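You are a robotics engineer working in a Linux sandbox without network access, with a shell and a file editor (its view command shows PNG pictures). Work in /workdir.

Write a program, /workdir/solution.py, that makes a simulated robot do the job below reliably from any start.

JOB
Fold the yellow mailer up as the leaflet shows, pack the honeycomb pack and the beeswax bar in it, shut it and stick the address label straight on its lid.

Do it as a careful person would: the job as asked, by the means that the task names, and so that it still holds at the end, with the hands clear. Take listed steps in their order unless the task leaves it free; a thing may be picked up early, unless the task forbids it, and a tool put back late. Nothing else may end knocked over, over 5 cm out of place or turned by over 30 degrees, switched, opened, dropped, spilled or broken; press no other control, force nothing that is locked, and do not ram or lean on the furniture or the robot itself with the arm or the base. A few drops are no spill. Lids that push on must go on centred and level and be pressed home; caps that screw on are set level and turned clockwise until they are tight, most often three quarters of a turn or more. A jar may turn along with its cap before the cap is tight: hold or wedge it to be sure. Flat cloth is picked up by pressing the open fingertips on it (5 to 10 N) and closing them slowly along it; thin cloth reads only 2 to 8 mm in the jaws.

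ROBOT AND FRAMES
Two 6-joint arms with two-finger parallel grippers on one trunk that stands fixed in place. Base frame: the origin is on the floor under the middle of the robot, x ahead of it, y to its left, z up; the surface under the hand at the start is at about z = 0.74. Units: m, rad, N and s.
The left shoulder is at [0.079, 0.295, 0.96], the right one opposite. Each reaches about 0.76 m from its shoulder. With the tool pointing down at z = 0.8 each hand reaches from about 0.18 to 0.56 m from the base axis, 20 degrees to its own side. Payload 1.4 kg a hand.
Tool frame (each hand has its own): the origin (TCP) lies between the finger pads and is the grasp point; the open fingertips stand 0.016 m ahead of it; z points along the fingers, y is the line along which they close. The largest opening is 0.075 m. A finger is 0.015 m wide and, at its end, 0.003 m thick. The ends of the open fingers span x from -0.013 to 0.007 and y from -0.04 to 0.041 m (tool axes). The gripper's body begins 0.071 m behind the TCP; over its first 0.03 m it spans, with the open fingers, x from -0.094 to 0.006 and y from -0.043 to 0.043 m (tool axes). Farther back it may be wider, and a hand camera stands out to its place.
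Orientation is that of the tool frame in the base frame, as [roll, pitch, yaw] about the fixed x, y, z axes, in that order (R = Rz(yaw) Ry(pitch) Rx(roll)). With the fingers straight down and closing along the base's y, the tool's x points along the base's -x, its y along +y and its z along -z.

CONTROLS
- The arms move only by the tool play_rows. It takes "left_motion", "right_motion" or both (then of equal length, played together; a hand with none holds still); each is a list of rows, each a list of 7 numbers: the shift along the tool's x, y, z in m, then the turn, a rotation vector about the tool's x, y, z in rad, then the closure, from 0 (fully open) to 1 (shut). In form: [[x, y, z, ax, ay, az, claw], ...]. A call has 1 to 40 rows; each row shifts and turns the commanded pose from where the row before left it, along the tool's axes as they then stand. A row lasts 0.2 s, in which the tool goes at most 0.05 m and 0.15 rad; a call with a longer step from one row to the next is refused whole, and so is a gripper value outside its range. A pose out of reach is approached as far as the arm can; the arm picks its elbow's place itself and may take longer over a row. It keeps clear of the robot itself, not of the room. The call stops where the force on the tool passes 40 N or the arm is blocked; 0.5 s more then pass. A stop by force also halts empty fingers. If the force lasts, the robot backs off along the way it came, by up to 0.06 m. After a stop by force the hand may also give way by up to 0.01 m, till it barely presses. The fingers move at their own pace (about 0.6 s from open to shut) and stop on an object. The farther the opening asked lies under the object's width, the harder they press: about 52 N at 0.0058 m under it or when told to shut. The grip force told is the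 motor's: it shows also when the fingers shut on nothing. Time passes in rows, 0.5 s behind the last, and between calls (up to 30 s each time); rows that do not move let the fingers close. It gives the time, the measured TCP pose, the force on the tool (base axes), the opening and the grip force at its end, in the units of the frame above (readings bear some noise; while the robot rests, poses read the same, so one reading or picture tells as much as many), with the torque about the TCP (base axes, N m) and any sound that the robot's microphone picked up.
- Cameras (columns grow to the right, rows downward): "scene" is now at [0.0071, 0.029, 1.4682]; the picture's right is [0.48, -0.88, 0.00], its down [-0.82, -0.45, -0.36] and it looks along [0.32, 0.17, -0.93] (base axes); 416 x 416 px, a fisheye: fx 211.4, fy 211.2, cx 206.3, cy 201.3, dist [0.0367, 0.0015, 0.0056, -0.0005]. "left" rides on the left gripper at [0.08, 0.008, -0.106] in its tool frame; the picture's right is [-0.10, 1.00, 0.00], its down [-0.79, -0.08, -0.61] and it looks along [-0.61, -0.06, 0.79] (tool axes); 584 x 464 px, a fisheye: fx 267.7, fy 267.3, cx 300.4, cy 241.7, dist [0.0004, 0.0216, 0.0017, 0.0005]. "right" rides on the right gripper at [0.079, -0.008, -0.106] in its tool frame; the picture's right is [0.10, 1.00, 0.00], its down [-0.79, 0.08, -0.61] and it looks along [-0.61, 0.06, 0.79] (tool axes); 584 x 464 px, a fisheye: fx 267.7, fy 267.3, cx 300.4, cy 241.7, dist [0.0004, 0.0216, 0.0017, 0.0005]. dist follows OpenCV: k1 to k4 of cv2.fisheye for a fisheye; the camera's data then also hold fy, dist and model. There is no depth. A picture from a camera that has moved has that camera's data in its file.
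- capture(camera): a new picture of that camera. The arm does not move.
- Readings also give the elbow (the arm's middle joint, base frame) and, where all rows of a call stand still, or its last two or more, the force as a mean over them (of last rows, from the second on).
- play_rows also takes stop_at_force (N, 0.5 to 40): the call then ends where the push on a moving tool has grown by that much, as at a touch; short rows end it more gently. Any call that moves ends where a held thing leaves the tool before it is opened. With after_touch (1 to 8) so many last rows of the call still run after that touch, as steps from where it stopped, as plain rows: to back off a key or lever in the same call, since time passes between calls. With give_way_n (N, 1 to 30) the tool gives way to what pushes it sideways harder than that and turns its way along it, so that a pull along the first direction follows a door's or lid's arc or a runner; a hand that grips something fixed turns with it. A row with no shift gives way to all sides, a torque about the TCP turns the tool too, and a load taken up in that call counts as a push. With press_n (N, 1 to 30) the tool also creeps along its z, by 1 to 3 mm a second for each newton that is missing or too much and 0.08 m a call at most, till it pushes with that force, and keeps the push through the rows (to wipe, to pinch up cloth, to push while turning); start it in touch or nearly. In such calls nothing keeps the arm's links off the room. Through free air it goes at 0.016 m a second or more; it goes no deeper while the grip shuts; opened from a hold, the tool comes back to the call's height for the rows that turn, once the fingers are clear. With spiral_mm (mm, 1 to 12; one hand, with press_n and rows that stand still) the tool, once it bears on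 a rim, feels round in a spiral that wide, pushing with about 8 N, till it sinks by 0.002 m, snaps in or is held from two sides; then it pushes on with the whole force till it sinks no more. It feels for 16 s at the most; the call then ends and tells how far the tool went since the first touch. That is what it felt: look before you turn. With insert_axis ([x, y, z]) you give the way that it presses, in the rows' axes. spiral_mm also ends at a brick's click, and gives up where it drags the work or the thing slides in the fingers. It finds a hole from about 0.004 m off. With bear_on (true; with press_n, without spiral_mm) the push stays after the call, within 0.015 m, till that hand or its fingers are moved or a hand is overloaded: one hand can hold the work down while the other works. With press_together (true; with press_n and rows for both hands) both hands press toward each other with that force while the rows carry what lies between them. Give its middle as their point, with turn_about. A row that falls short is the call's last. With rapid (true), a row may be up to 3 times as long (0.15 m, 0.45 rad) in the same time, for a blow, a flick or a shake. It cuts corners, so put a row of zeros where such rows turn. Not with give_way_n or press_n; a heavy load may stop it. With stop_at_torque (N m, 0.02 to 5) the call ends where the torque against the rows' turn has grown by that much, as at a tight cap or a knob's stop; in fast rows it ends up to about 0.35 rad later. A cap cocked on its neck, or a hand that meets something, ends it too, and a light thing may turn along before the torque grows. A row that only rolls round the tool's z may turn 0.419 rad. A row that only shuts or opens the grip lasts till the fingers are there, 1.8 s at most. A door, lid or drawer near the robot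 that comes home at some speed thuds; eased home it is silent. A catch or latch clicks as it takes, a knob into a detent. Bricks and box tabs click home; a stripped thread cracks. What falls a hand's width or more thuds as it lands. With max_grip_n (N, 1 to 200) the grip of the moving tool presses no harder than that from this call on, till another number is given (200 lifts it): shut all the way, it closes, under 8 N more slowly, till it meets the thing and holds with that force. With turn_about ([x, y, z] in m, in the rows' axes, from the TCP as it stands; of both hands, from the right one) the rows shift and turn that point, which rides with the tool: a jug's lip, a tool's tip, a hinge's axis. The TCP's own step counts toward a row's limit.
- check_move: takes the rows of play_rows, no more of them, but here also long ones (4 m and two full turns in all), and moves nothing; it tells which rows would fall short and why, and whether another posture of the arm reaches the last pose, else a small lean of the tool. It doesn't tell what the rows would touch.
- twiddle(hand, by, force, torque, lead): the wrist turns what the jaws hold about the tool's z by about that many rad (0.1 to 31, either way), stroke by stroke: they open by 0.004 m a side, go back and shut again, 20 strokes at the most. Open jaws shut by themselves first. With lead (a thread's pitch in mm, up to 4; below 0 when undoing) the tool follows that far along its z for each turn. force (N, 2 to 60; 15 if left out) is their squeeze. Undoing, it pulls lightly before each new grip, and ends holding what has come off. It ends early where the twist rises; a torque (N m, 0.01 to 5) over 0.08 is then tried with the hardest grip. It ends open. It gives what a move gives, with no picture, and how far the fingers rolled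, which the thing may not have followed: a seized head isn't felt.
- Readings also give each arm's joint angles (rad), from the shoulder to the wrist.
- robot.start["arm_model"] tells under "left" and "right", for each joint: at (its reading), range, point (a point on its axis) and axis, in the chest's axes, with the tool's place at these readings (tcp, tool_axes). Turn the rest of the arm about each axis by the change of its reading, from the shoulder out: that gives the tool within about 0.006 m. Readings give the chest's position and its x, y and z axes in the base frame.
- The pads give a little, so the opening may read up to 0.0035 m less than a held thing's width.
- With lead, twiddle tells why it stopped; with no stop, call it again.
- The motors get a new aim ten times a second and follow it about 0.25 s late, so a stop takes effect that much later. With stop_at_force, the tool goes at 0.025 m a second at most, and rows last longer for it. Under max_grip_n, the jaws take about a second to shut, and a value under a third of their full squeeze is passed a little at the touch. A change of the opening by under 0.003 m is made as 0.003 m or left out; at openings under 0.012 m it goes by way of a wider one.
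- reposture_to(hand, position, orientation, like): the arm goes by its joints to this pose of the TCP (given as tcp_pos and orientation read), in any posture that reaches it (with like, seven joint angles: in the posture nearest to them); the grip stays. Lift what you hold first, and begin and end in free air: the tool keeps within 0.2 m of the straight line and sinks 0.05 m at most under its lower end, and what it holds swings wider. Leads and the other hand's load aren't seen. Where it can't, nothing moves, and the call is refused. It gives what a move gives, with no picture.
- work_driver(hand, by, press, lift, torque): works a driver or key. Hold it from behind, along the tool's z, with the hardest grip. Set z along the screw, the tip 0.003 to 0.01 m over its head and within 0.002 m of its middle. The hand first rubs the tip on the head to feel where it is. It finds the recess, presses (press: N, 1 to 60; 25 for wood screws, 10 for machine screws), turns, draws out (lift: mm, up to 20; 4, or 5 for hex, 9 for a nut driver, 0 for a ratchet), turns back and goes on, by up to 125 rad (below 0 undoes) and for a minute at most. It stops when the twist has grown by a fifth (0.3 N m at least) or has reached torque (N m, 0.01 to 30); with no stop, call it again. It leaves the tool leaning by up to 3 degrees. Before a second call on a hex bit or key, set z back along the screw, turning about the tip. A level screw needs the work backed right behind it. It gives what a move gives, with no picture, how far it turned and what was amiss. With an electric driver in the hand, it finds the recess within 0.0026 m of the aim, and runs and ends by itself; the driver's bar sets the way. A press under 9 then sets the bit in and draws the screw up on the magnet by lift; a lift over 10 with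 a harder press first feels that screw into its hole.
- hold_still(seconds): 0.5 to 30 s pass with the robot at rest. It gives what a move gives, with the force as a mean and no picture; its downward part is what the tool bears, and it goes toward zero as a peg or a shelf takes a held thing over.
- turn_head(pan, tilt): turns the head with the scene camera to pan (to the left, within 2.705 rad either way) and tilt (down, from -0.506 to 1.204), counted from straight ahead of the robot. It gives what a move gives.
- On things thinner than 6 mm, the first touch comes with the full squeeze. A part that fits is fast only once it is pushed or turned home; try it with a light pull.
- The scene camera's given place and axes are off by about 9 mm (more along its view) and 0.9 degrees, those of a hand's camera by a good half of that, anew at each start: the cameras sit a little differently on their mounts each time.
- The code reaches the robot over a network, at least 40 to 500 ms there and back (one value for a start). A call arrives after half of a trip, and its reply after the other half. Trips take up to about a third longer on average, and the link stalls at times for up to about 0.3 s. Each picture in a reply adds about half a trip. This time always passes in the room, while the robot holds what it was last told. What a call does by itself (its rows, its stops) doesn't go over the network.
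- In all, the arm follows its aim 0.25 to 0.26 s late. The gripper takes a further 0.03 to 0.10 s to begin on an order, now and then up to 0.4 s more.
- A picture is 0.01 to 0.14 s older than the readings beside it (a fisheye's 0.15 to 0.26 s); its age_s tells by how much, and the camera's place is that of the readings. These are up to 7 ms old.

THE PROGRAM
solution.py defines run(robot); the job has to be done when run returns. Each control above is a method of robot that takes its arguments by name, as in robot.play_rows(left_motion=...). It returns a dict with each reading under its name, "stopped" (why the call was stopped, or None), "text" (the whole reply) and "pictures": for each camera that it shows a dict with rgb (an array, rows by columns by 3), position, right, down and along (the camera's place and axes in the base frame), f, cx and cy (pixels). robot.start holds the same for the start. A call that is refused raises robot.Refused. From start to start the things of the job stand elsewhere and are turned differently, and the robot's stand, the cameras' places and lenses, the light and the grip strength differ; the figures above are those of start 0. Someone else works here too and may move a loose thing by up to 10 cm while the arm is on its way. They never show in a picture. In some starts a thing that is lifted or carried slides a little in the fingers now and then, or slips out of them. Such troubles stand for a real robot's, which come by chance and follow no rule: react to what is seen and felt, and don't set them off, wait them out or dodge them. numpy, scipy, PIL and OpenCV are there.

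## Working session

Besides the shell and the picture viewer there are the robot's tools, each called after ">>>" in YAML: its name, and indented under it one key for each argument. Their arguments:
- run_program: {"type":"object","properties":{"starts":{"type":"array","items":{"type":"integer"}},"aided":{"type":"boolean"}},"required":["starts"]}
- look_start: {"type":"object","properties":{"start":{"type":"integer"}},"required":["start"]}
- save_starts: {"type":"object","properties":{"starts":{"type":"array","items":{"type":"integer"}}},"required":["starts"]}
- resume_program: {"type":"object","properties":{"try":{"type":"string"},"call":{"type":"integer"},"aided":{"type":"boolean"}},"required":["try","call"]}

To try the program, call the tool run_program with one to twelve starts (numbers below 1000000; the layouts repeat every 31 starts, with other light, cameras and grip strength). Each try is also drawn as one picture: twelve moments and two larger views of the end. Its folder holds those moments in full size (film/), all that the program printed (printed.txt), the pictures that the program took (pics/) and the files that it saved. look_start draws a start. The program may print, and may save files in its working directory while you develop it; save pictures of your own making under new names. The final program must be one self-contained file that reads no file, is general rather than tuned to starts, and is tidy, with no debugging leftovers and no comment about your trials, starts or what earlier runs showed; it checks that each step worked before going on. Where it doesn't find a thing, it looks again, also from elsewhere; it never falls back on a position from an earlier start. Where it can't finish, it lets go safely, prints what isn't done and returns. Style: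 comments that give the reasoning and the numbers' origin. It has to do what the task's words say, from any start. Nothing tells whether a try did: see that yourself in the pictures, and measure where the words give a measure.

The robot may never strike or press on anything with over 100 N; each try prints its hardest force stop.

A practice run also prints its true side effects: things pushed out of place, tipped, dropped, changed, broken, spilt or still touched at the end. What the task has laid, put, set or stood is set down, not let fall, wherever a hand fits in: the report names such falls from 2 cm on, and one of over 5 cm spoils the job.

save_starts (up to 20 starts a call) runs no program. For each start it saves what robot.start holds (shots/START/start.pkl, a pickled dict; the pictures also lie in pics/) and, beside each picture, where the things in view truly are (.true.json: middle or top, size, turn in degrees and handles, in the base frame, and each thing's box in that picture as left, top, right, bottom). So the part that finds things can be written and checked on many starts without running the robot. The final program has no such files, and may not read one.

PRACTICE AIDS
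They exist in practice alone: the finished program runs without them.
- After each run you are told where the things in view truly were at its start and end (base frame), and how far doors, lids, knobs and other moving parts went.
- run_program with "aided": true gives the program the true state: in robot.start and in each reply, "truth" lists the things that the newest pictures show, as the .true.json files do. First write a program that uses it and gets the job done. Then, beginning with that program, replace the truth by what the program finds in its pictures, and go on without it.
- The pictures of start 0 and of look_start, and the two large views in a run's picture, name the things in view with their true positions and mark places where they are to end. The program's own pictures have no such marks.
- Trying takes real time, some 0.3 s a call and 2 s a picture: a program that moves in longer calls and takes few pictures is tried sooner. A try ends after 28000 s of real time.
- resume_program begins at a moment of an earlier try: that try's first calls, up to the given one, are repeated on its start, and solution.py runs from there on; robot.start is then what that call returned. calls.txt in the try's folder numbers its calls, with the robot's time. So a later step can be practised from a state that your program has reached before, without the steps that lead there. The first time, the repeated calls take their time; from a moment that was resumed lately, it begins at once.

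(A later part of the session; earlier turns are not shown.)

View /workdir/dev/v.png

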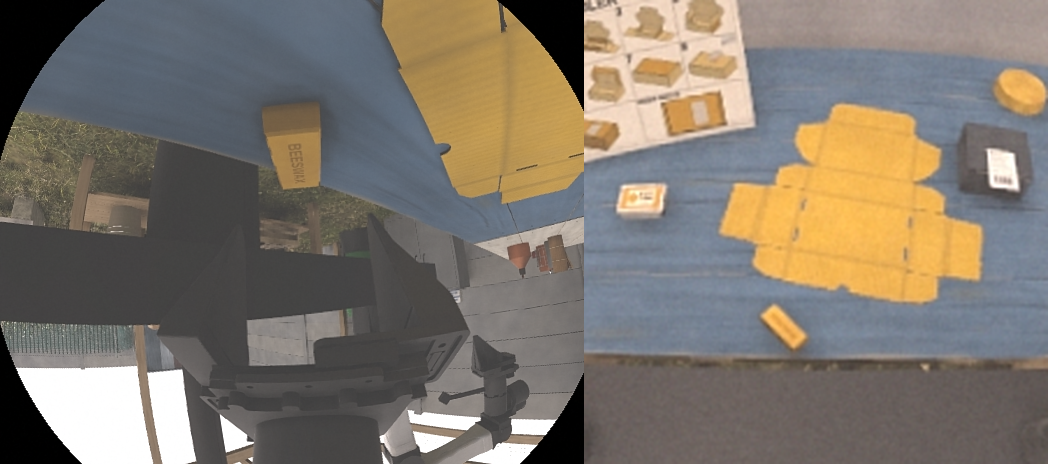

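```bash
cd /workdir/dev; wc -l p_*.py; grep -n "def " p_job.py p_work.py p_see.py | head -150
```

```text
   133 p_box.py
   373 p_core.py
  1077 p_job.py
   112 p_plan.py
    14 p_run.py
   265 p_see.py
   379 p_work.py
  2353 total
p_job.py:11:def sprung(angle):
p_job.py:16:def chain(side, *angles):
p_job.py:37:    def __init__(self, robot):
p_job.py:45:    def steps(self):
p_job.py:71:    def attempt(self, action, *states):
p_job.py:86:    def lock(self, action, *states):
p_job.py:97:    def survey(self):
p_job.py:115:    def prepare(self):
p_job.py:120:    def asides(self, name, used):
p_job.py:135:    def clear_way(self):
p_job.py:147:    def bring(self, metres=0.025, degrees=6):
p_job.py:163:    def drag(self, poses, force=8.0):
p_job.py:189:        def pull(a, b):
p_job.py:217:    def hold(self, hand, spots, work, folds=()):
p_job.py:233:    def against(self, hand, *path, **options):
p_job.py:239:    def swing(self, hand, name, hinge, camera, least, marks):
p_job.py:244:        def arc(pitch, angle, radius, push=0.0, lean=10, opening=30, drive=0.0):
p_job.py:255:    def crack(self, hand, arc, length, top, push):
p_job.py:281:    def over_fold(self, hand, name, arc, radius, angle, drive=0, force=None):
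p_job.py:296:    def back_ear(self, side):
p_job.py:317:    def crack_side(self, side):
p_job.py:330:    def on_ear(self, side, back, pitch, opening):
p_job.py:336:    def least_pitch(self, side):
p_job.py:341:    def crack_front(self):
p_job.py:362:    def front(self):
p_job.py:385:    def front_ear(self, side):
p_job.py:391:        def aim(angle, opening=0):
p_job.py:416:    def raise_back(self):
p_job.py:446:    def roll(self, side):
p_job.py:456:        def aim(x, z, lean, opening, push=0):
p_job.py:499:    def left_wall(self):
p_job.py:511:    def on_wall(self, box):
p_job.py:517:    def slide(self, station="lid", metres=0.025, degrees=6):
p_job.py:527:    def right_wall(self):
p_job.py:535:    def seat(self):
p_job.py:550:    def grips(self, thing, opening):
p_job.py:556:    def nudge(self, name, goal):
p_job.py:575:    def over(self, thing):
p_job.py:579:    def pair(self, name, start, goal, least=0.3):
p_job.py:589:    def take(self, name, grip):
p_job.py:610:    def put(self, name, goal, grip):
p_job.py:615:        def check():
p_job.py:632:    def shift(self, name, goal, good):
p_job.py:663:    def pack(self):
p_job.py:667:        def good(thing, alone=False):
p_job.py:682:    def on_lid(self, side, x, y, z, opening):
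p_job.py:688:    def wing(self, side):
p_job.py:694:        def aim(angle, force=0.0, reach=35):
p_job.py:701:        def both(*path):
p_job.py:721:    def wings(self):
p_job.py:728:    def hold_rim(self):
p_job.py:749:    def astray(self):
p_job.py:753:    def miss_rim(self):
p_job.py:758:    def held(self):
p_job.py:765:    def tuck(self):
p_job.py:781:    def on_tuck(self, place, lid, tuck, off=0.0):
p_job.py:796:    def on_top(self, place, lid, radius, opening, force=0.0, off=0.0, lean=3):
p_job.py:802:    def resting(self):
p_job.py:806:    def felt(self):
p_job.py:811:    def lead(self, place, *stages, until=180):
p_job.py:831:    def leave_tuck(self, place):
p_job.py:838:    def soften(self, place):
p_job.py:869:    def close(self):
p_job.py:917:    def carry(self, goal):
p_job.py:938:    def turn_box(self):
p_job.py:950:    def on_label(self, label, way, y, z, tilt, opening=0):
p_job.py:954:    def address(self):
p_job.py:959:    def peel(self, deeper):
p_job.py:964:        def path(label, way, tilt):
p_job.py:1001:    def lay(self, way):
p_job.py:1009:        def grip(z, hover=0.0):
p_job.py:1015:        def sheet(x):
p_job.py:1059:    def label(self):
p_work.py:16:def gap(points, tree):
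p_work.py:21:def near(a, b, metres, degrees, symmetry=360):
p_work.py:31:    def __init__(self, arm, hard, soft):
p_work.py:35:    def at(self, q, claw, aim=None):
p_work.py:47:    def best(self, choices, aims=lambda choice: choice, least=-1.0):
p_work.py:70:    def __init__(self, robot):
p_work.py:84:    def room(self, hand, folds=(), beside=None, but=()):
p_work.py:94:    def travel(self, hand, goal, rest=0):
p_work.py:110:        def leg(a, b):
p_work.py:145:    def touch(self, hand, aim):
p_work.py:157:    def press(self, hand, aim, force):
p_work.py:161:    def bear(self, hand, aim, force):
p_work.py:171:    def pressing(self, hand, points):
p_work.py:179:    def pinch(self, hand, aim, depth=0.03, shut=None):
p_work.py:188:    def check_pinch(self, hand):
p_work.py:193:    def let_go(self, hand, depth=0.045):
p_work.py:200:    def stow(self, *hands):
p_work.py:209:    def withdraw(self, hand):
p_work.py:222:    def give_up(self):
p_work.py:233:    def views(self):
p_work.py:244:    def locate(self, view, box, *wider):
p_work.py:258:    def glance(self, view, others=(), wider=()):
p_work.py:270:    def look(self, *others):
p_work.py:282:    def moved(self):
p_work.py:286:    def confirm(self):
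p_work.py:290:    def besides(self, name):
p_work.py:293:    def likeliest(self, name, rough, match):
p_work.py:303:    def spot(self, view, name, reach):
p_work.py:317:    def boxed(self, view, name):
p_work.py:329:    def find(self, name, view=None):
p_work.py:338:    def viewpoints(self, hand, count):
p_work.py:355:    def calibrate(self, count):
p_see.py:11:def cells(xy):
p_see.py:16:def fill(shapes):
p_see.py:24:def distance(mask):
p_see.py:29:def grown(mask, by):
p_see.py:33:def warmth(rgb):
p_see.py:41:    def __init__(self, picture, p, R):
p_see.py:64:    def project(self, points):
p_see.py:72:    def shadow(self, points):
p_see.py:77:    def pixels(self, image, uv):
p_see.py:80:    def map(self, kind):
p_see.py:87:    def covers(self, *things):
p_see.py:91:    def agreement(self, box):
p_see.py:95:    def misses(self, thing):
p_see.py:99:    def match(self, thing, kind, reach, turns, blind=False, instead=-1):
p_see.py:120:    def outline(self, bodies):
p_see.py:146:    def edges(self, at, normal, kind, radius):
p_see.py:161:    def fit(self, make, spread, kind, radii):
p_see.py:184:    def refine(self, thing, kind, loose=None, radii=(5, 3, 2)):
p_see.py:204:    def __init__(self, rig):
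p_see.py:209:    def place(self, camera, picture, q, err):
p_see.py:219:    def view(self, camera="scene"):
p_see.py:227:    def sight(self, view):
p_see.py:239:    def calibrate(self):
p_see.py:244:        def misfit(x):
```

```bash
cd /workdir/dev; cat p_job.py
```

```text
# ======== The steps

# Card creeps under load: in this many seconds a fold that is held has set as far as it will.
SETTLE = 7.0
# friction of card on the table
SLIDING = 0.5


def sprung(angle):
    """Where a crease comes to rest after a fold to this angle. A right angle thus takes a fold of about 160 degrees."""
    return max(0.6 * (angle - 13), 0)


def chain(side, *angles):
    """The angles of a side's three creases."""
    return {f"{side} {name}": angle for name, angle in zip(("outer", "top", "inner"), angles)}


# a side that is locked, one that has been rolled but has sprung open, and one that lies flat
LOCKED, LOOSE, FLAT = (90, 90, 90), (52, 42, 66), (0, 0, 0)
# How a side is curled up: x and z of the inner fingertip, the hand's lean, its opening and its push. The tip lifts the
# edge and goes up the outer wall. Over the top the jaws open, so that it rides down the inner wall while the outer
# finger keeps the outer wall upright.
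CURL = [(205, 19, 35, 0, 2), (194, 34, 35, 0, 2), (178, 47, 35, 0, 2),
        (150, 66, 38, 0), (120, 77, 40, 15), (98, 78, 40, 35), (79, 73, 32, 58),
        (64, 62, 18, 70), (60, 50, 6, 70), (60, 40, 0, 58), (60, 31, 0, 43), (61, 24, 0, 39), (73, 15, 0, 27)]
# A side that has sprung open is taken from above.
# The outer finger sets the outer wall upright before the inner one comes down.
RECURL = [(75, 83, 45, 75), (62, 70, 43, 57, 3), (60, 52, 22, 47, 1.5), (60, 40, 8, 44)]


class Job(Worker):
    """The steps of the job. Places on the mailer are in its own axes, in mm."""

    def __init__(self, robot):
        super().__init__(robot)
        self.stations, self.route = {}, None
        # the farthest that the lid and the tuck flap have been folded
        self.most = {"lid": 0, "tuck": 0}
        # where the right hand tries for the middle of the right wall's rim, the likeliest place first
        self.rims = [94.5, 98.5, 90.5, 102.5, 86.5]

    def steps(self):
        """The ears are folded while the walls beside them leave room for a hand;
        the order is otherwise the leaflet's."""
        step = lambda action, *args, states=(): partial(self.attempt, partial(action, *args), *states)
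        fold = lambda panel, *action: step(*action, states=[{panel: angle} for angle in (90, 45, 20, 0)])
        failures = [{"back": back, **chain("left", *side)}
                    for back, side in ((46, LOOSE), (46, FLAT), (20, FLAT), (0, FLAT))]
        return [("find the things", self.survey),
                ("slide the blank into reach", self.prepare),
                ("fold the right back ear", fold("right back ear", self.back_ear, "right")),
                ("fold the front wall", fold("front", self.front)),
                ("fold the left front ear", fold("left front ear", self.front_ear, "left")),
                ("fold the left back ear", fold("left back ear", self.back_ear, "left")),
                ("fold the right front ear", fold("right front ear", self.front_ear, "right")),
                ("raise the back wall and lock the left side",
                 partial(self.lock, self.left_wall, {"back": 90, **chain("left", *LOCKED)}, *failures)),
                ("lock the right side",
                 partial(self.lock, self.right_wall, *[chain("right", *side) for side in (LOCKED, LOOSE, FLAT)])),
                ("press the sides home", step(self.seat)),
                ("pack the goods", self.pack),
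                ("fold the wings", self.wings),
                ("fold the tuck flap", step(self.tuck)),
                ("shut the lid", step(self.close)),
                ("turn the box for the label", self.turn_box),
                ("stick the label on", self.label)]

    def attempt(self, action, *states):
        """Do a step, look at the outcome, and try again if need be.
        states: how the card is to stand, and how else it may."""
        for _ in range(6):
            try:
                action()
                trouble = None
            except Upset as upset:
                trouble = upset
            self.look(*states)
            if states[0].items() <= self.box.angles.items() if states else trouble is None:
                return
            print("RETRY", trouble, states and {name: self.box.angles[name] for name in states[0]})  # dev
        raise Unfinished(trouble or "the card springs back")

    def lock(self, action, *states):
        """Only the clicks of its two tabs tell a side that is locked from one that merely stands."""
        clicks = self.rig.clicks
        for _ in range(3):
            self.attempt(action, *states)
            if self.rig.clicks >= clicks + 2:
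                return
        print("A side stands, but its tabs were not heard to click.")

    # ---- making room

    def survey(self):
        """Find everything, and choose the mailer's places for the flat work, the right side's roll and the lid."""
        for hand in HANDS:
            self.rig.anchor(hand)
        self.rig.robot.turn_head(pan=0, tilt=1.2)
        self.calibrate(8)
        view = self.look()
        for name in THINGS:
            self.find(name, view)
        self.table = table = Table(view, [self.box, *self.things.values()])
        fixed, loose = [self.things["feeder"], self.things["label"]], [self.things[name] for name in GOODS]
        # both hands reach all folds with the mailer 0.39 to 0.44 m ahead; the left hand does most at the lid
        flat = table.station(FLAT_WORK, fixed, loose, (0.4, 0), (0.03, 0.08))
        self.stations = {"flat": flat, "roll": table.station(ROLL_WORK, fixed, [], (flat.x, flat.y), (0.03, 0.05)),
                         "lid": table.station(LID_WORK, fixed, [], (0.39, 0.07), (0.02, 0.02))}
        self.route = Route(table, fixed, loose, flat)
        self.planned(view)  # dev

    def prepare(self):
        """The errors of the readings change with the posture, so they are measured once more where the work is done."""
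        self.attempt(partial(self.bring, 0.008, 2.5))
        self.calibrate(6)

    def asides(self, name, used):
        """Places for one of the goods, best first, clear of the others and of some cells (used: the distance from
        them). Most kinds of grip reach it 0.31 to 0.43 m from the left shoulder and at least 0.36 m ahead, with its
        length pointing at that shoulder."""
        thing, shoulder = self.things[name], self.arms["left"].point[0, :2]
        room = np.minimum.reduce([used - 0.07, self.table.clearance(self.besides(name)) - 0.08,
                                  self.table.inside - 0.065, np.zeros_like(used)])
        reach = np.maximum(np.abs(np.linalg.norm(RASTER - shoulder, axis=2) - 0.37) - 0.06, 0)
        way = np.linalg.norm(RASTER - [thing.x, thing.y], axis=2)
        cost = 20 * (reach - 2 * room) + 6 * np.maximum(0.36 - RASTER[..., 0], 0) + way
        for _ in range(16):
            place = RASTER.reshape(-1, 2)[cost.argmin()]
            yield Thing(*place, np.degrees(np.arctan2(*(place - shoulder)[::-1])), thing.size)
            cost[np.linalg.norm(RASTER - place, axis=2) < 0.03] = np.inf

    def clear_way(self):
        """Goods that lie where the blank or the hands have to go are set down farther out."""
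        used = [body for box in self.route.poses(self.box) for body in box.bodies()]
        used += [placed(work, box)
                 for work, box in zip((FLAT_WORK[len(BLANK):], ROLL_WORK, LID_WORK), self.stations.values())]
        used = distance(fill(used))
        for name in sorted(GOODS, key=lambda name: -self.things[name].y):
            clear = lambda thing: look_up(used, thing.points()).min() > 0.012
            if not clear(self.things[name]):
                goal = next(self.asides(name, used))
                self.shift(name, lambda: goal, lambda thing: clear(thing) or near(thing, goal, 0.015, 180))

    def bring(self, metres=0.025, degrees=6):
        """Slide the blank to its station, stroke by stroke, unless it lies that near it."""
        for _ in range(14):
            self.clear_way()
            if near(self.box, self.stations["flat"], metres, degrees):
                return
            poses = self.route.poses(self.box)
            # the rest of the way in equal strokes of up to 60 degrees or 18 cm
            strokes = np.ceil((len(poses) - 1) / 6)
            self.drag(poses[:int(np.ceil((len(poses) - 1) / strokes)) + 1])
            self.look()
            # a close hit leaves the most room, but is not worth more than a few strokes
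            if len(poses) == 2:
                metres, degrees = min(metres * 1.5, 0.025), min(degrees * 1.5, 6)
        raise Unfinished("the blank could not be slid into place")

    def drag(self, poses, force=8.0):
        """Slide the blank through some poses. One hand's fingertips cannot turn it, so both hands press, far apart."""
        tracks = np.array([placed(self.box.spots(), box) for box in poses])
        free = self.table.clearance([self.things["feeder"], self.things["label"]])
        spare = np.minimum(look_up(self.table.inside, tracks).min(0) - 0.02, look_up(free, tracks).min(0) - 0.09)
        cost = {}
        for hand, arm in self.arms.items():
            # an upright hand works from 0.27 to 0.46 m from its shoulder; farther out it has to lean
            reach = np.linalg.norm((tracks - arm.point[0])[..., :2], axis=2)
            short = np.minimum.reduce([spare, reach.min(0) - 0.27, tracks[..., 0].min(0) - 0.28, spare * 0])
            cost[hand] = np.maximum(reach.max(0) - 0.46, 0) ** 2 * 8 - 10 * short
        between = (tracks[:, :, None, 1] - tracks[:, None, :, 1]).min(0)
        score = np.minimum(between, 0.22) - 0.1 * between - cost["left"][:, None] - cost["right"]
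        paths = {}
        for hand, spot in zip(HANDS, np.unravel_index(np.argmax(score), score.shape)):
            room, turns = self.room(hand, beside=[]), [tool(SIGN[hand] * Y, -X, 15, pitch) for pitch in range(0, 51, 3)]
            paths[hand] = [room.best((Aim(p, R, 1, corner(R)) for R in turns),
                                     lambda aim: [aim.but(push=-UP * force), aim.but(UP * 0.02)])
                           for p in tracks[:, spot]]
        for hand in HANDS:
            self.travel(hand, paths[hand][0].but(UP * 0.02))
        if self.moved():
            return
        self.rig.move({hand: [path[0].but(-UP * 0.002), path[0].but(push=-UP * force)]
                       for hand, path in paths.items()}, step=0.01)

        def pull(a, b):
            # The soft arms would trail by a centimetre or two, so friction is fed forward. Not all of it, though:
            # to fall short is mended by going on, while to overshoot would start a swing to and fro.
            way = (b.p - a.p) / max(np.linalg.norm(b.p - a.p), 0.002)
            return b.but(push=(0.7 * SLIDING * way - UP) * force)

        self.rig.move({hand: [pull(a, b) for a, b in zip(path, path[1:])]
                       for hand, path in paths.items()}, step=0.012, rest=1)
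        self.box = goal = poses[-1]
        self.show("dragged", *HANDS)  # dev
        # the card creeps under the fingertips and falls a tenth behind;
        # on the last stroke the hands go on by what is missing
        ends = {hand: path[-1] for hand, path in paths.items()}
        last = near(goal, self.stations["flat"], 0.001, 0.1)
        for limits in ((0.03, 12), (0.018, 7), (0.012, 5)) if last else ():
            # if the miss is large or does not shrink, the fingertips are slipping, and a new stroke does better
            seen = self.glance(self.eyes.view())
            if not seen or near(self.box, goal, 0.004, 1.2) or not near(self.box, goal, *limits):
                break
            farther = {hand: aim.but(p=goal.p(*self.box.local(aim.p))) for hand, aim in ends.items()}
            if any(self.arms[hand].posture(aim) is None for hand, aim in farther.items()):
                break
            self.rig.move({hand: [pull(ends[hand], aim)] for hand, aim in farther.items()}, step=0.008, rest=1)
            self.box, ends = goal, farther
        self.rig.move({hand: [aim.but(push=-UP * force), aim, aim.but(UP * 0.03)] for hand, aim in ends.items()})

    # ---- folds that begin flat on the table

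    def hold(self, hand, spots, work, folds=()):
        """Pin the card to the table at one of some spots, leaning so as to leave room for the other hand's aims (work)
        and for the card on its way (folds). 18 N give the card a hold of 9 N on the table."""
        poses = self.pressing(hand, [self.box.p(*spot, CARD) for spot in spots])
        # a later spot in the list counts as 8 degrees more of lean
        ranked = sorted(((np.degrees(np.arccos(-aim.R[2, 2])) + 8 * k, aim) for aims in poses
                         for k, aim in enumerate(aims)), key=lambda pair: pair[0])
        aim = self.room(hand, folds, work).best([aim for _, aim in ranked],
                                                lambda aim: [aim.but(push=-UP * 24), aim.but(UP * 0.02)])
        print("hold", self.box.local(aim.p), aim.R[:, 2], aim.R[:, 0])  # dev
        self.travel(hand, aim.but(UP * 0.02))
        self.confirm()
        self.press(hand, aim, 18)
        # a leaning fingertip takes the card along by some millimetres as it comes to bear
        self.glance(self.eyes.view())

    def against(self, hand, *path, **options):
        """Push along the table while the hand that holds the card pushes back as hard, so that the card stays put."""
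        other = self.arms[OTHER[hand]].aim
        back = [other.but(push=np.r_[-aim.push[:2], other.push[2]]) for aim in path]
        self.rig.move({hand: path, OTHER[hand]: back}, **options)

    def swing(self, hand, name, hinge, camera, least, marks):
        """Gives aims for the outer finger of the half open hand along an arc about a
        crease that lies on the table. They push toward the crease (push) and round
        it (drive). The hand is pitched just enough to reach the arc's marks."""

        def arc(pitch, angle, radius, push=0.0, lean=10, opening=30, drive=0.0):
            out = self.box.R @ [*PANELS[name][2], 0]
            R = tool(-out, self.box.R @ camera, lean, pitch)
            c, s = np.cos(np.radians(angle)), np.sin(np.radians(angle))
            along, normal = out * c + UP * s, out * s - UP * c
            p = self.box.p(*hinge, CARD / 2) + (along * radius + normal * CARD / 2) / 1000
            return Aim(p, R, claw(opening), fingertip(R, out, opening), -along * push - normal * drive)

        room = self.room(hand, beside=[], but=[name])
        return partial(arc, room.best(range(least, 51, 3), lambda pitch: [arc(pitch, *mark) for mark in marks]))

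    def crack(self, hand, arc, length, top, push):
        """A flat panel leaves no gap for a finger. Its edge is lifted by friction, which sets the crease by about 10
        degrees. Gives the table's height as the finger has felt it."""
        arm, start = self.arms[hand], arc(0, length + 8)
        self.travel(hand, start.but(UP * 0.025))
< truncated lines 260-828 >
...        raise Upset("a finger has slipped off the box")
            bias = np.clip(bias + 0.6 * missed, -0.02, 0.02)

    def leave_tuck(self, place):
        """Out to the front first and then up, in case the finger has got under the flap."""
        aim, z = self.on_tuck(place, 0, 0, 1), self.box.local(self.arms["left"].where())[2]
        self.rig.go("left", *[aim.but(p=self.box.p(place[0], *at))
                              for at in ((-92, max(z, 75)), (-92, 165), (-50, 195))], step=0.02, rest=1)
        self.box.angles.update(zip(("lid", "tuck"), self.resting()))

    def soften(self, place):
        """A finger would slip against new creases.
        So first the flap is folded farther, and then the lid, with the flap outside."""
        if self.most["tuck"] < 100:
            # from about 112 degrees on, the finger would slide off the flap's end
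            self.lead(place, [(6, 45, 0.1), (13, 50), (18, 62), (23, 78), (26, 85)],
                      [(27, 92)], [(28, 99)], [(29, 105)], [(30, 110)], until=101)
            self.most["tuck"] = np.clip(self.felt(), 101, 110)
            self.rig.wait(2)
            # the way back keeps in front of the flap's end, in case that has sprung past the finger
            eased = self.on_tuck(place, 27, 80, 2)
            self.rig.go("left", eased, *[eased.but(p=self.box.p(place[0], *at))
                                         for at in ((-50, 175), (-45, 215))], step=0.015)
        if self.most["lid"] < 80:
            lid, shut = self.resting()[0], lambda lid, force=0, off=0: self.on_top(place, lid, 88, 0, force, off + 3, 0)
            behind = shut(lid, 0, 18)
            self.rig.go("left", behind.but(p=self.box.p(place[0], 45, 225)), rest=2)
            self.rig.go("left", behind.but(UP * 0.04), behind, shut(lid, 0, 4), step=0.012)
            for angles in np.linspace(lid + 5, 85, 12).reshape(4, 3):
                if not self.held():
                    self.rig.go("left", shut(max(angles[0] - 30, lid), 0, 30), step=0.02)
                    raise Upset("a finger has slipped off the box")
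                self.rig.go("left", *[shut(a, 2.3) for a in angles], step=0.012)
            self.show("soft", "left")  # dev
            self.rig.wait(6)
            # the soft arm stays 4 degrees short,
            # and a fold that is held sets like a quick one that goes 9 degrees farther
            self.most["lid"] = 90
            self.rig.go("left", *[shut(a) for a in np.linspace(78, 48, 4)], shut(48, 0, 45), step=0.02)
            self.rig.go("left", self.on_tuck(place, *self.resting(), 30))

    def close(self):
        """The flap's end passes inside the front wall if it is folded
        by over 103 degrees when the lid is at 63; 118 leaves 14 mm."""
        if self.most["lid"] == 0:
            self.slide()
        box = self.box
        self.hold_rim()
        places = itertools.product((15, 5, -5, -15, -25), (15, 25))
        marks = (*self.resting(), 14), (40, 110), (69, 119)
        place = self.room("left", but=PANELS).best(places, lambda place: [self.on_tuck(place, *at) for at in marks])
        print("close", place)  # dev
        self.travel("left", self.on_tuck(place, *self.resting(), 14))
        self.soften(place)
        lid = self.resting()[0]
        stages = (48, 68), (50, 80), (51, 92), (52, 105), (53, 113), (55, 117), (60, 118), (65, 119), (69, 119)
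        self.lead(place, *[[(max(a, lid + 3), b)] for a, b in stages])
        # The jaws narrow till the back finger bears on the lid,
        # so the flap's end is under the wall's rim even if the front one has slid.
        last, R = self.arms["left"].aim, box.R @ tool(Y, -X, 12, place[1])
        self.rig.go("left", *[last.but(R=R, claw=claw(opening), at=fingertip(R, box.R @ -Y, opening))
                              for opening in np.linspace(68, 55, 5)], rest=1)
        self.show("cupped", "left")  # dev
        # the flap then springs against the wall's inside, and friction keeps it down
        stages = (78, 55, 55, 10), (80, 55, 61, 7), (82, 55, 67, 4), (84, 57, 72, 3)
        self.rig.go("left", *[self.on_top(place, lid, radius, opening, 4, 0, lean)
                              for lid, radius, opening, lean in stages], step=0.008, rest=1)
        self.show("down", "left")  # dev
        self.stow("right")
        self.rig.go("left", self.on_top(place, 90, 60, 72), self.on_top(place, 90, 60, 72, 10), step=0.005, rest=10)
        self.show("home", "left")  # dev
        # a lid that is home gives way under the finger,
        # which then feels 5 N at most; one that sits on something does not
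        blocked = self.arms["left"].force[2] > 12
        self.rig.go("left", self.on_top(place, 90, 60, 72), self.on_top(place, 90, 60, 72, 0, 25), step=0.01)
        # seen from above, a lid that has sprung up hides in the box's outline; the hand's camera sees it from the side
        self.most["lid"] = 98
        self.leave_tuck(place)
        shut = self.locate(self.eyes.view(), box.at(box.x, box.y, box.yaw, lid=90, tuck=90))[0]
        view, self.box = self.eyes.view("left"), box.at(shut.x, shut.y, shut.yaw)
        print("shut?", view.agreement(shut), view.agreement(self.box))  # dev
        if view.agreement(shut) < max(view.agreement(self.box), 0):
            raise Upset("the lid has sprung up again")
        if blocked:
            raise Unfinished("something under the lid keeps it from shutting")
        self.box = shut

    # ---- the label

    def carry(self, goal):
        """The shut box is too wide for the jaws,
        so the hands squeeze it between their fingertips, low on its ends, and slide it."""
        box, paths = self.box, {}
        way = np.array([goal.x - box.x, goal.y - box.y, (goal.yaw - box.yaw + 180) % 360 - 180])
        poses = [box.at(*(way * part + [box.x, box.y, box.yaw])) for part in np.linspace(0, 1, 7)]
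        places = [(poses[0], 125), *[(pose, 102) for pose in poses], (poses[-1], 125)]
        for hand, s in SIGN.items():
            turns = [tool(-s * X, -Y, lean, pitch) for lean in (30, 22) for pitch in (10, 20, 0, 30, 40, -10)]
            room = self.room(hand, beside=[], but=PANELS)
            paths[hand] = room.best([Aim(pose.p(s * x, 0, 20), pose.R @ R, 1) for pose, x in places] for R in turns)
            self.travel(hand, paths[hand][0])
        self.confirm()
        # the table holds each end back with about 1 N, which a squeeze of 5 N passes on by friction
        pushes = {hand: [b.but(push=pose.R @ X * -5 * SIGN[hand] + (b.p - a.p) / max(np.linalg.norm(b.p - a.p), 0.002))
                         for pose, a, b in zip(poses, path[1:2] + path[1:], path[1:])] for hand, path in paths.items()}
        self.rig.move({hand: [path[1], *pushes[hand]] for hand, path in paths.items()}, step=0.01, turn=0.06, rest=1)
        self.box = poses[-1]
        self.show("turned", *HANDS)  # dev
        self.rig.move({hand: path[-2:] for hand, path in paths.items()}, step=0.015)

    def turn_box(self):
        """With the label's length pointing at the right shoulder, that wrist can lay it with the camera on either side,
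        and the arms do not cross. 6 degrees short of that is the middle of the wrist's range."""
        lid = self.stations["lid"]
        ahead, left = (lid.p(0, 0, 0) - self.arms["right"].point[0])[:2]
        goal = lid.at(lid.x, lid.y, np.degrees(np.arctan2(left, ahead)) - 96)
        for _ in range(4):
            if not near(self.box, goal, 0.025, 7):
                with contextlib.suppress(Upset):
                    self.carry(goal)
                self.look()

    def on_label(self, label, way, y, z, tilt, opening=0):
        """The hand at a label's free end, pointing along it and down by tilt, one finger over the other."""
        return Aim(label.p(0, y, z), rz(label.yaw) @ tool(Y, way * X, 90 - tilt), claw(opening))

    def address(self):
        """The label's place on the shut lid, as the leaflet shows it."""
        x, y, top = self.box.p(21, 0, 61)
        return Thing(x, y, self.box.yaw, THINGS["label"][0], top)

    def peel(self, deeper):
        """The label's end stands out over the feeder's bar: the lower finger goes under it and bends it up, and the
        hand draws it off upward. Gives the side that the camera is on."""
        arm, view = self.arms["right"], self.look()

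        def path(label, way, tilt):
            s, c = np.sin(np.radians(tilt)), np.cos(np.radians(tilt))
            lower = lambda y, z, opening: self.on_label(label, way, y + s * opening / 2,
                                                        z + c * opening / 2, tilt, opening)
            # The lower fingertip passes 9 mm clear of the label's end,
            # goes level under it, and then round the bar, 24 mm from that end.
            start = lower(-40 - (9 - 10 * c) / s, -10, 44)
            curl = np.r_[np.linspace((deeper - 31, -10, 44), (deeper - 29, 1, 28), 5),
                         np.linspace((deeper - 29, 1, 28), (-23, 11, 12), 5)[1:]]
            off = (-20, 14, 0), (-23, 28, 0), (-30, 50, 0), (-30, 90, 0)
            return [start.but(-start.R[:, 2] * 0.04), start] + [lower(*at) for at in (*curl, *off)]

        feeder, label = self.find("feeder", view), self.find("label", view)
        label.yaw += 180 * (rz(label.yaw)[:2, 1] @ [feeder.x - label.x, feeder.y - label.y] < 0)
        way, tilt = self.room("right", but=["label", "feeder"]).best(
            ((way, tilt) for tilt in (45, 50, 40, 55, 35, 60, 65) for way in (1, -1)),
            lambda how: [path(label, *how)[k] for k in (0, 1, 2, 11, 14)]
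            + [self.on_label(self.address(), how[0], -25, 10, 40)])
        print("peel", way, tilt)  # dev
        self.travel("right", path(label, way, tilt)[0], rest=2)
        seen = self.spot(self.eyes.view("right"), "label", 0.04)
        if seen is None or not near(seen, label, 0.015, 10, 180):
            raise Upset("the label is not where it was")
        seen.yaw = label.yaw + (seen.yaw - label.yaw + 90) % 180 - 90
        aims = path(seen, way, tilt)
        self.rig.go("right", *aims[:2], step=0.012, rest=1)
        self.rig.go("right", aims[2], step=0.005, rest=1)
        self.rig.go("right", *aims[3:11], rest=1)
        # jaws that snap shut would wrench at the part that still sticks
        self.rig.go("right", aims[11], rest=5, max_grip_n=7)
        self.show("shut", "right")  # dev
        self.rig.go("right", *aims[12:], step=0.006, rest=1)
        self.show("peeled", "right")  # dev
        del self.things["label"]
        arm.load, self.origins["right"] = block(np.linspace(-25, 25, 6), (0,), np.linspace(20, 82, 7)) / 1000, aims[12]
        return way

    def lay(self, way):
        """The far end goes down first and sticks; the hand then lowers the rest,
        and the other hand pins it while the fingers leave."""
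        arm, place, tilt = self.arms["right"], self.address(), 40
        # the label in the hand: its shift across, how far it stands out of the fingers, its turn and its droop
        held = np.array([0, 66, 0, 4.0])
        steep = lambda: held[1] * np.sin(np.radians(tilt + held[3])) * 0.97

        def grip(z, hover=0.0):
            # with the far end in its place and the fingers z over the lid; the label bends, which shortens it a little
            aim = self.on_label(place, way, 40 - np.sqrt(held[1] ** 2 - 1.15 * z * z), z + hover, tilt)
            normal = aim.R[:, 1] * np.sign(aim.R[2, 1])
            return aim.but(place.p(-held[0], 0, 0) - place.p(0, 0, 0), R=rot(normal * -np.radians(held[2])) @ aim.R)

        def sheet(x):
            tip, R = arm.pose()
            normal = R[:, 1] * np.sign(R[2, 1])
            corners = block((-25, 25), (x[1] - 80, x[1]), (0, 0.2)) @ (rz(x[2]) @ rx(-x[3])).T + [x[0], 0, 0]
            return [tip + corners @ [cross(R[:, 2], normal), R[:, 2], normal] / 1000]

        self.travel("right", grip(steep(), 25))
        load, arm.load = arm.load, Arm.load
        turns = [self.box.R @ tool(rz(yaw) @ Y, rz(yaw) @ -X, 0, pitch)
                 for pitch in (30, 40, 50) for yaw in (0, -15, -30)]
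        dab = self.room("left", beside=[grip(8).but(claw=claw(14))], but=PANELS).best(
            (Aim(place.p(0, 24, 0), R, 1, TIP + [0.006, 0, 0]) for R in turns),
            lambda aim: [aim, aim.but(-aim.R[:, 2] * 0.05)])
        arm.load = load
        self.travel("left", dab.but(-dab.R[:, 2] * 0.11 + self.box.R @ Y * 0.02, claw=0), rest=1)
        self.confirm()
        view = self.eyes.view("left")
        # a large turn is believed only if it explains the outline clearly better than a small one
        small, large = [view.fit(lambda x: sheet(held + x), [4, 5, turn, 3], "white", (25, 15, 8, 4, 2))
                        for turn in (2, 8)]
        change, _, found = large if large[2] > small[2] + 0.1 else small
        held += change
        # The label was taken straight and by its middle, and the hands are known to each other only within 6 mm
        # and 3 degrees. So only what goes beyond that counts as a slide in the fingers.
        held[[0, 2]] -= np.clip(held[[0, 2]], [-6, -3], [6, 3])
        self.measured(view, sheet(held), held, found)  # dev
        arm.load = Arm.load
        if found < 0.3:
            raise Upset("the label is not in the hand")
        self.rig.go("right", grip(steep(), 15), grip(steep()), grip(25), grip(10), step=0.004, rest=1)
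        self.show("laid", "right")  # dev
        self.rig.go("left", dab.but(-dab.R[:, 2] * 0.02), rest=1)
        self.press("left", dab, 12)
        free = arm.aim.but(arm.aim.R[:, 1] * np.sign(arm.aim.R[2, 1]) * 0.006, claw=claw(12))
        self.rig.go("right", free, rest=2)
        self.rig.go("right", free.but(self.box.R @ -Y * 0.04), step=0.004)
        self.show("back", "right")  # dev
        self.stow("right")
        # from the part that sticks outward, so that no blister is left
        for y in (10, -3, -15, -26, -35, 35):
            slack, spot = self.arms["left"].aim.but(push=np.zeros(3)), dab.but(p=place.p(0, y, 0))
            self.rig.go("left", slack, slack.but(UP * 0.014), spot.but(UP * 0.012), step=0.012)
            self.press("left", spot, 10)

    def label(self):
        """Peel the label, lay it and look at it. After a miss, the finger tries deeper or less deep under its end."""
        way = None
        for deeper in (0, 3, -3, 6, 0):
            try:
                if not len(self.arms["right"].load):
                    way = self.peel(deeper)
                self.lay(way)
            except Upset as upset:
                print("Trying again:", upset)
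                self.look()
                continue
            view = self.look()
            self.things["label"] = self.address()
            seen = self.spot(view, "label", 0.08)
            if seen and near(seen, self.address(), 0.02, 6, 180):
                return
            raise Unfinished("the label does not lie straight in its place")
        raise Unfinished("the label could not be taken")
```

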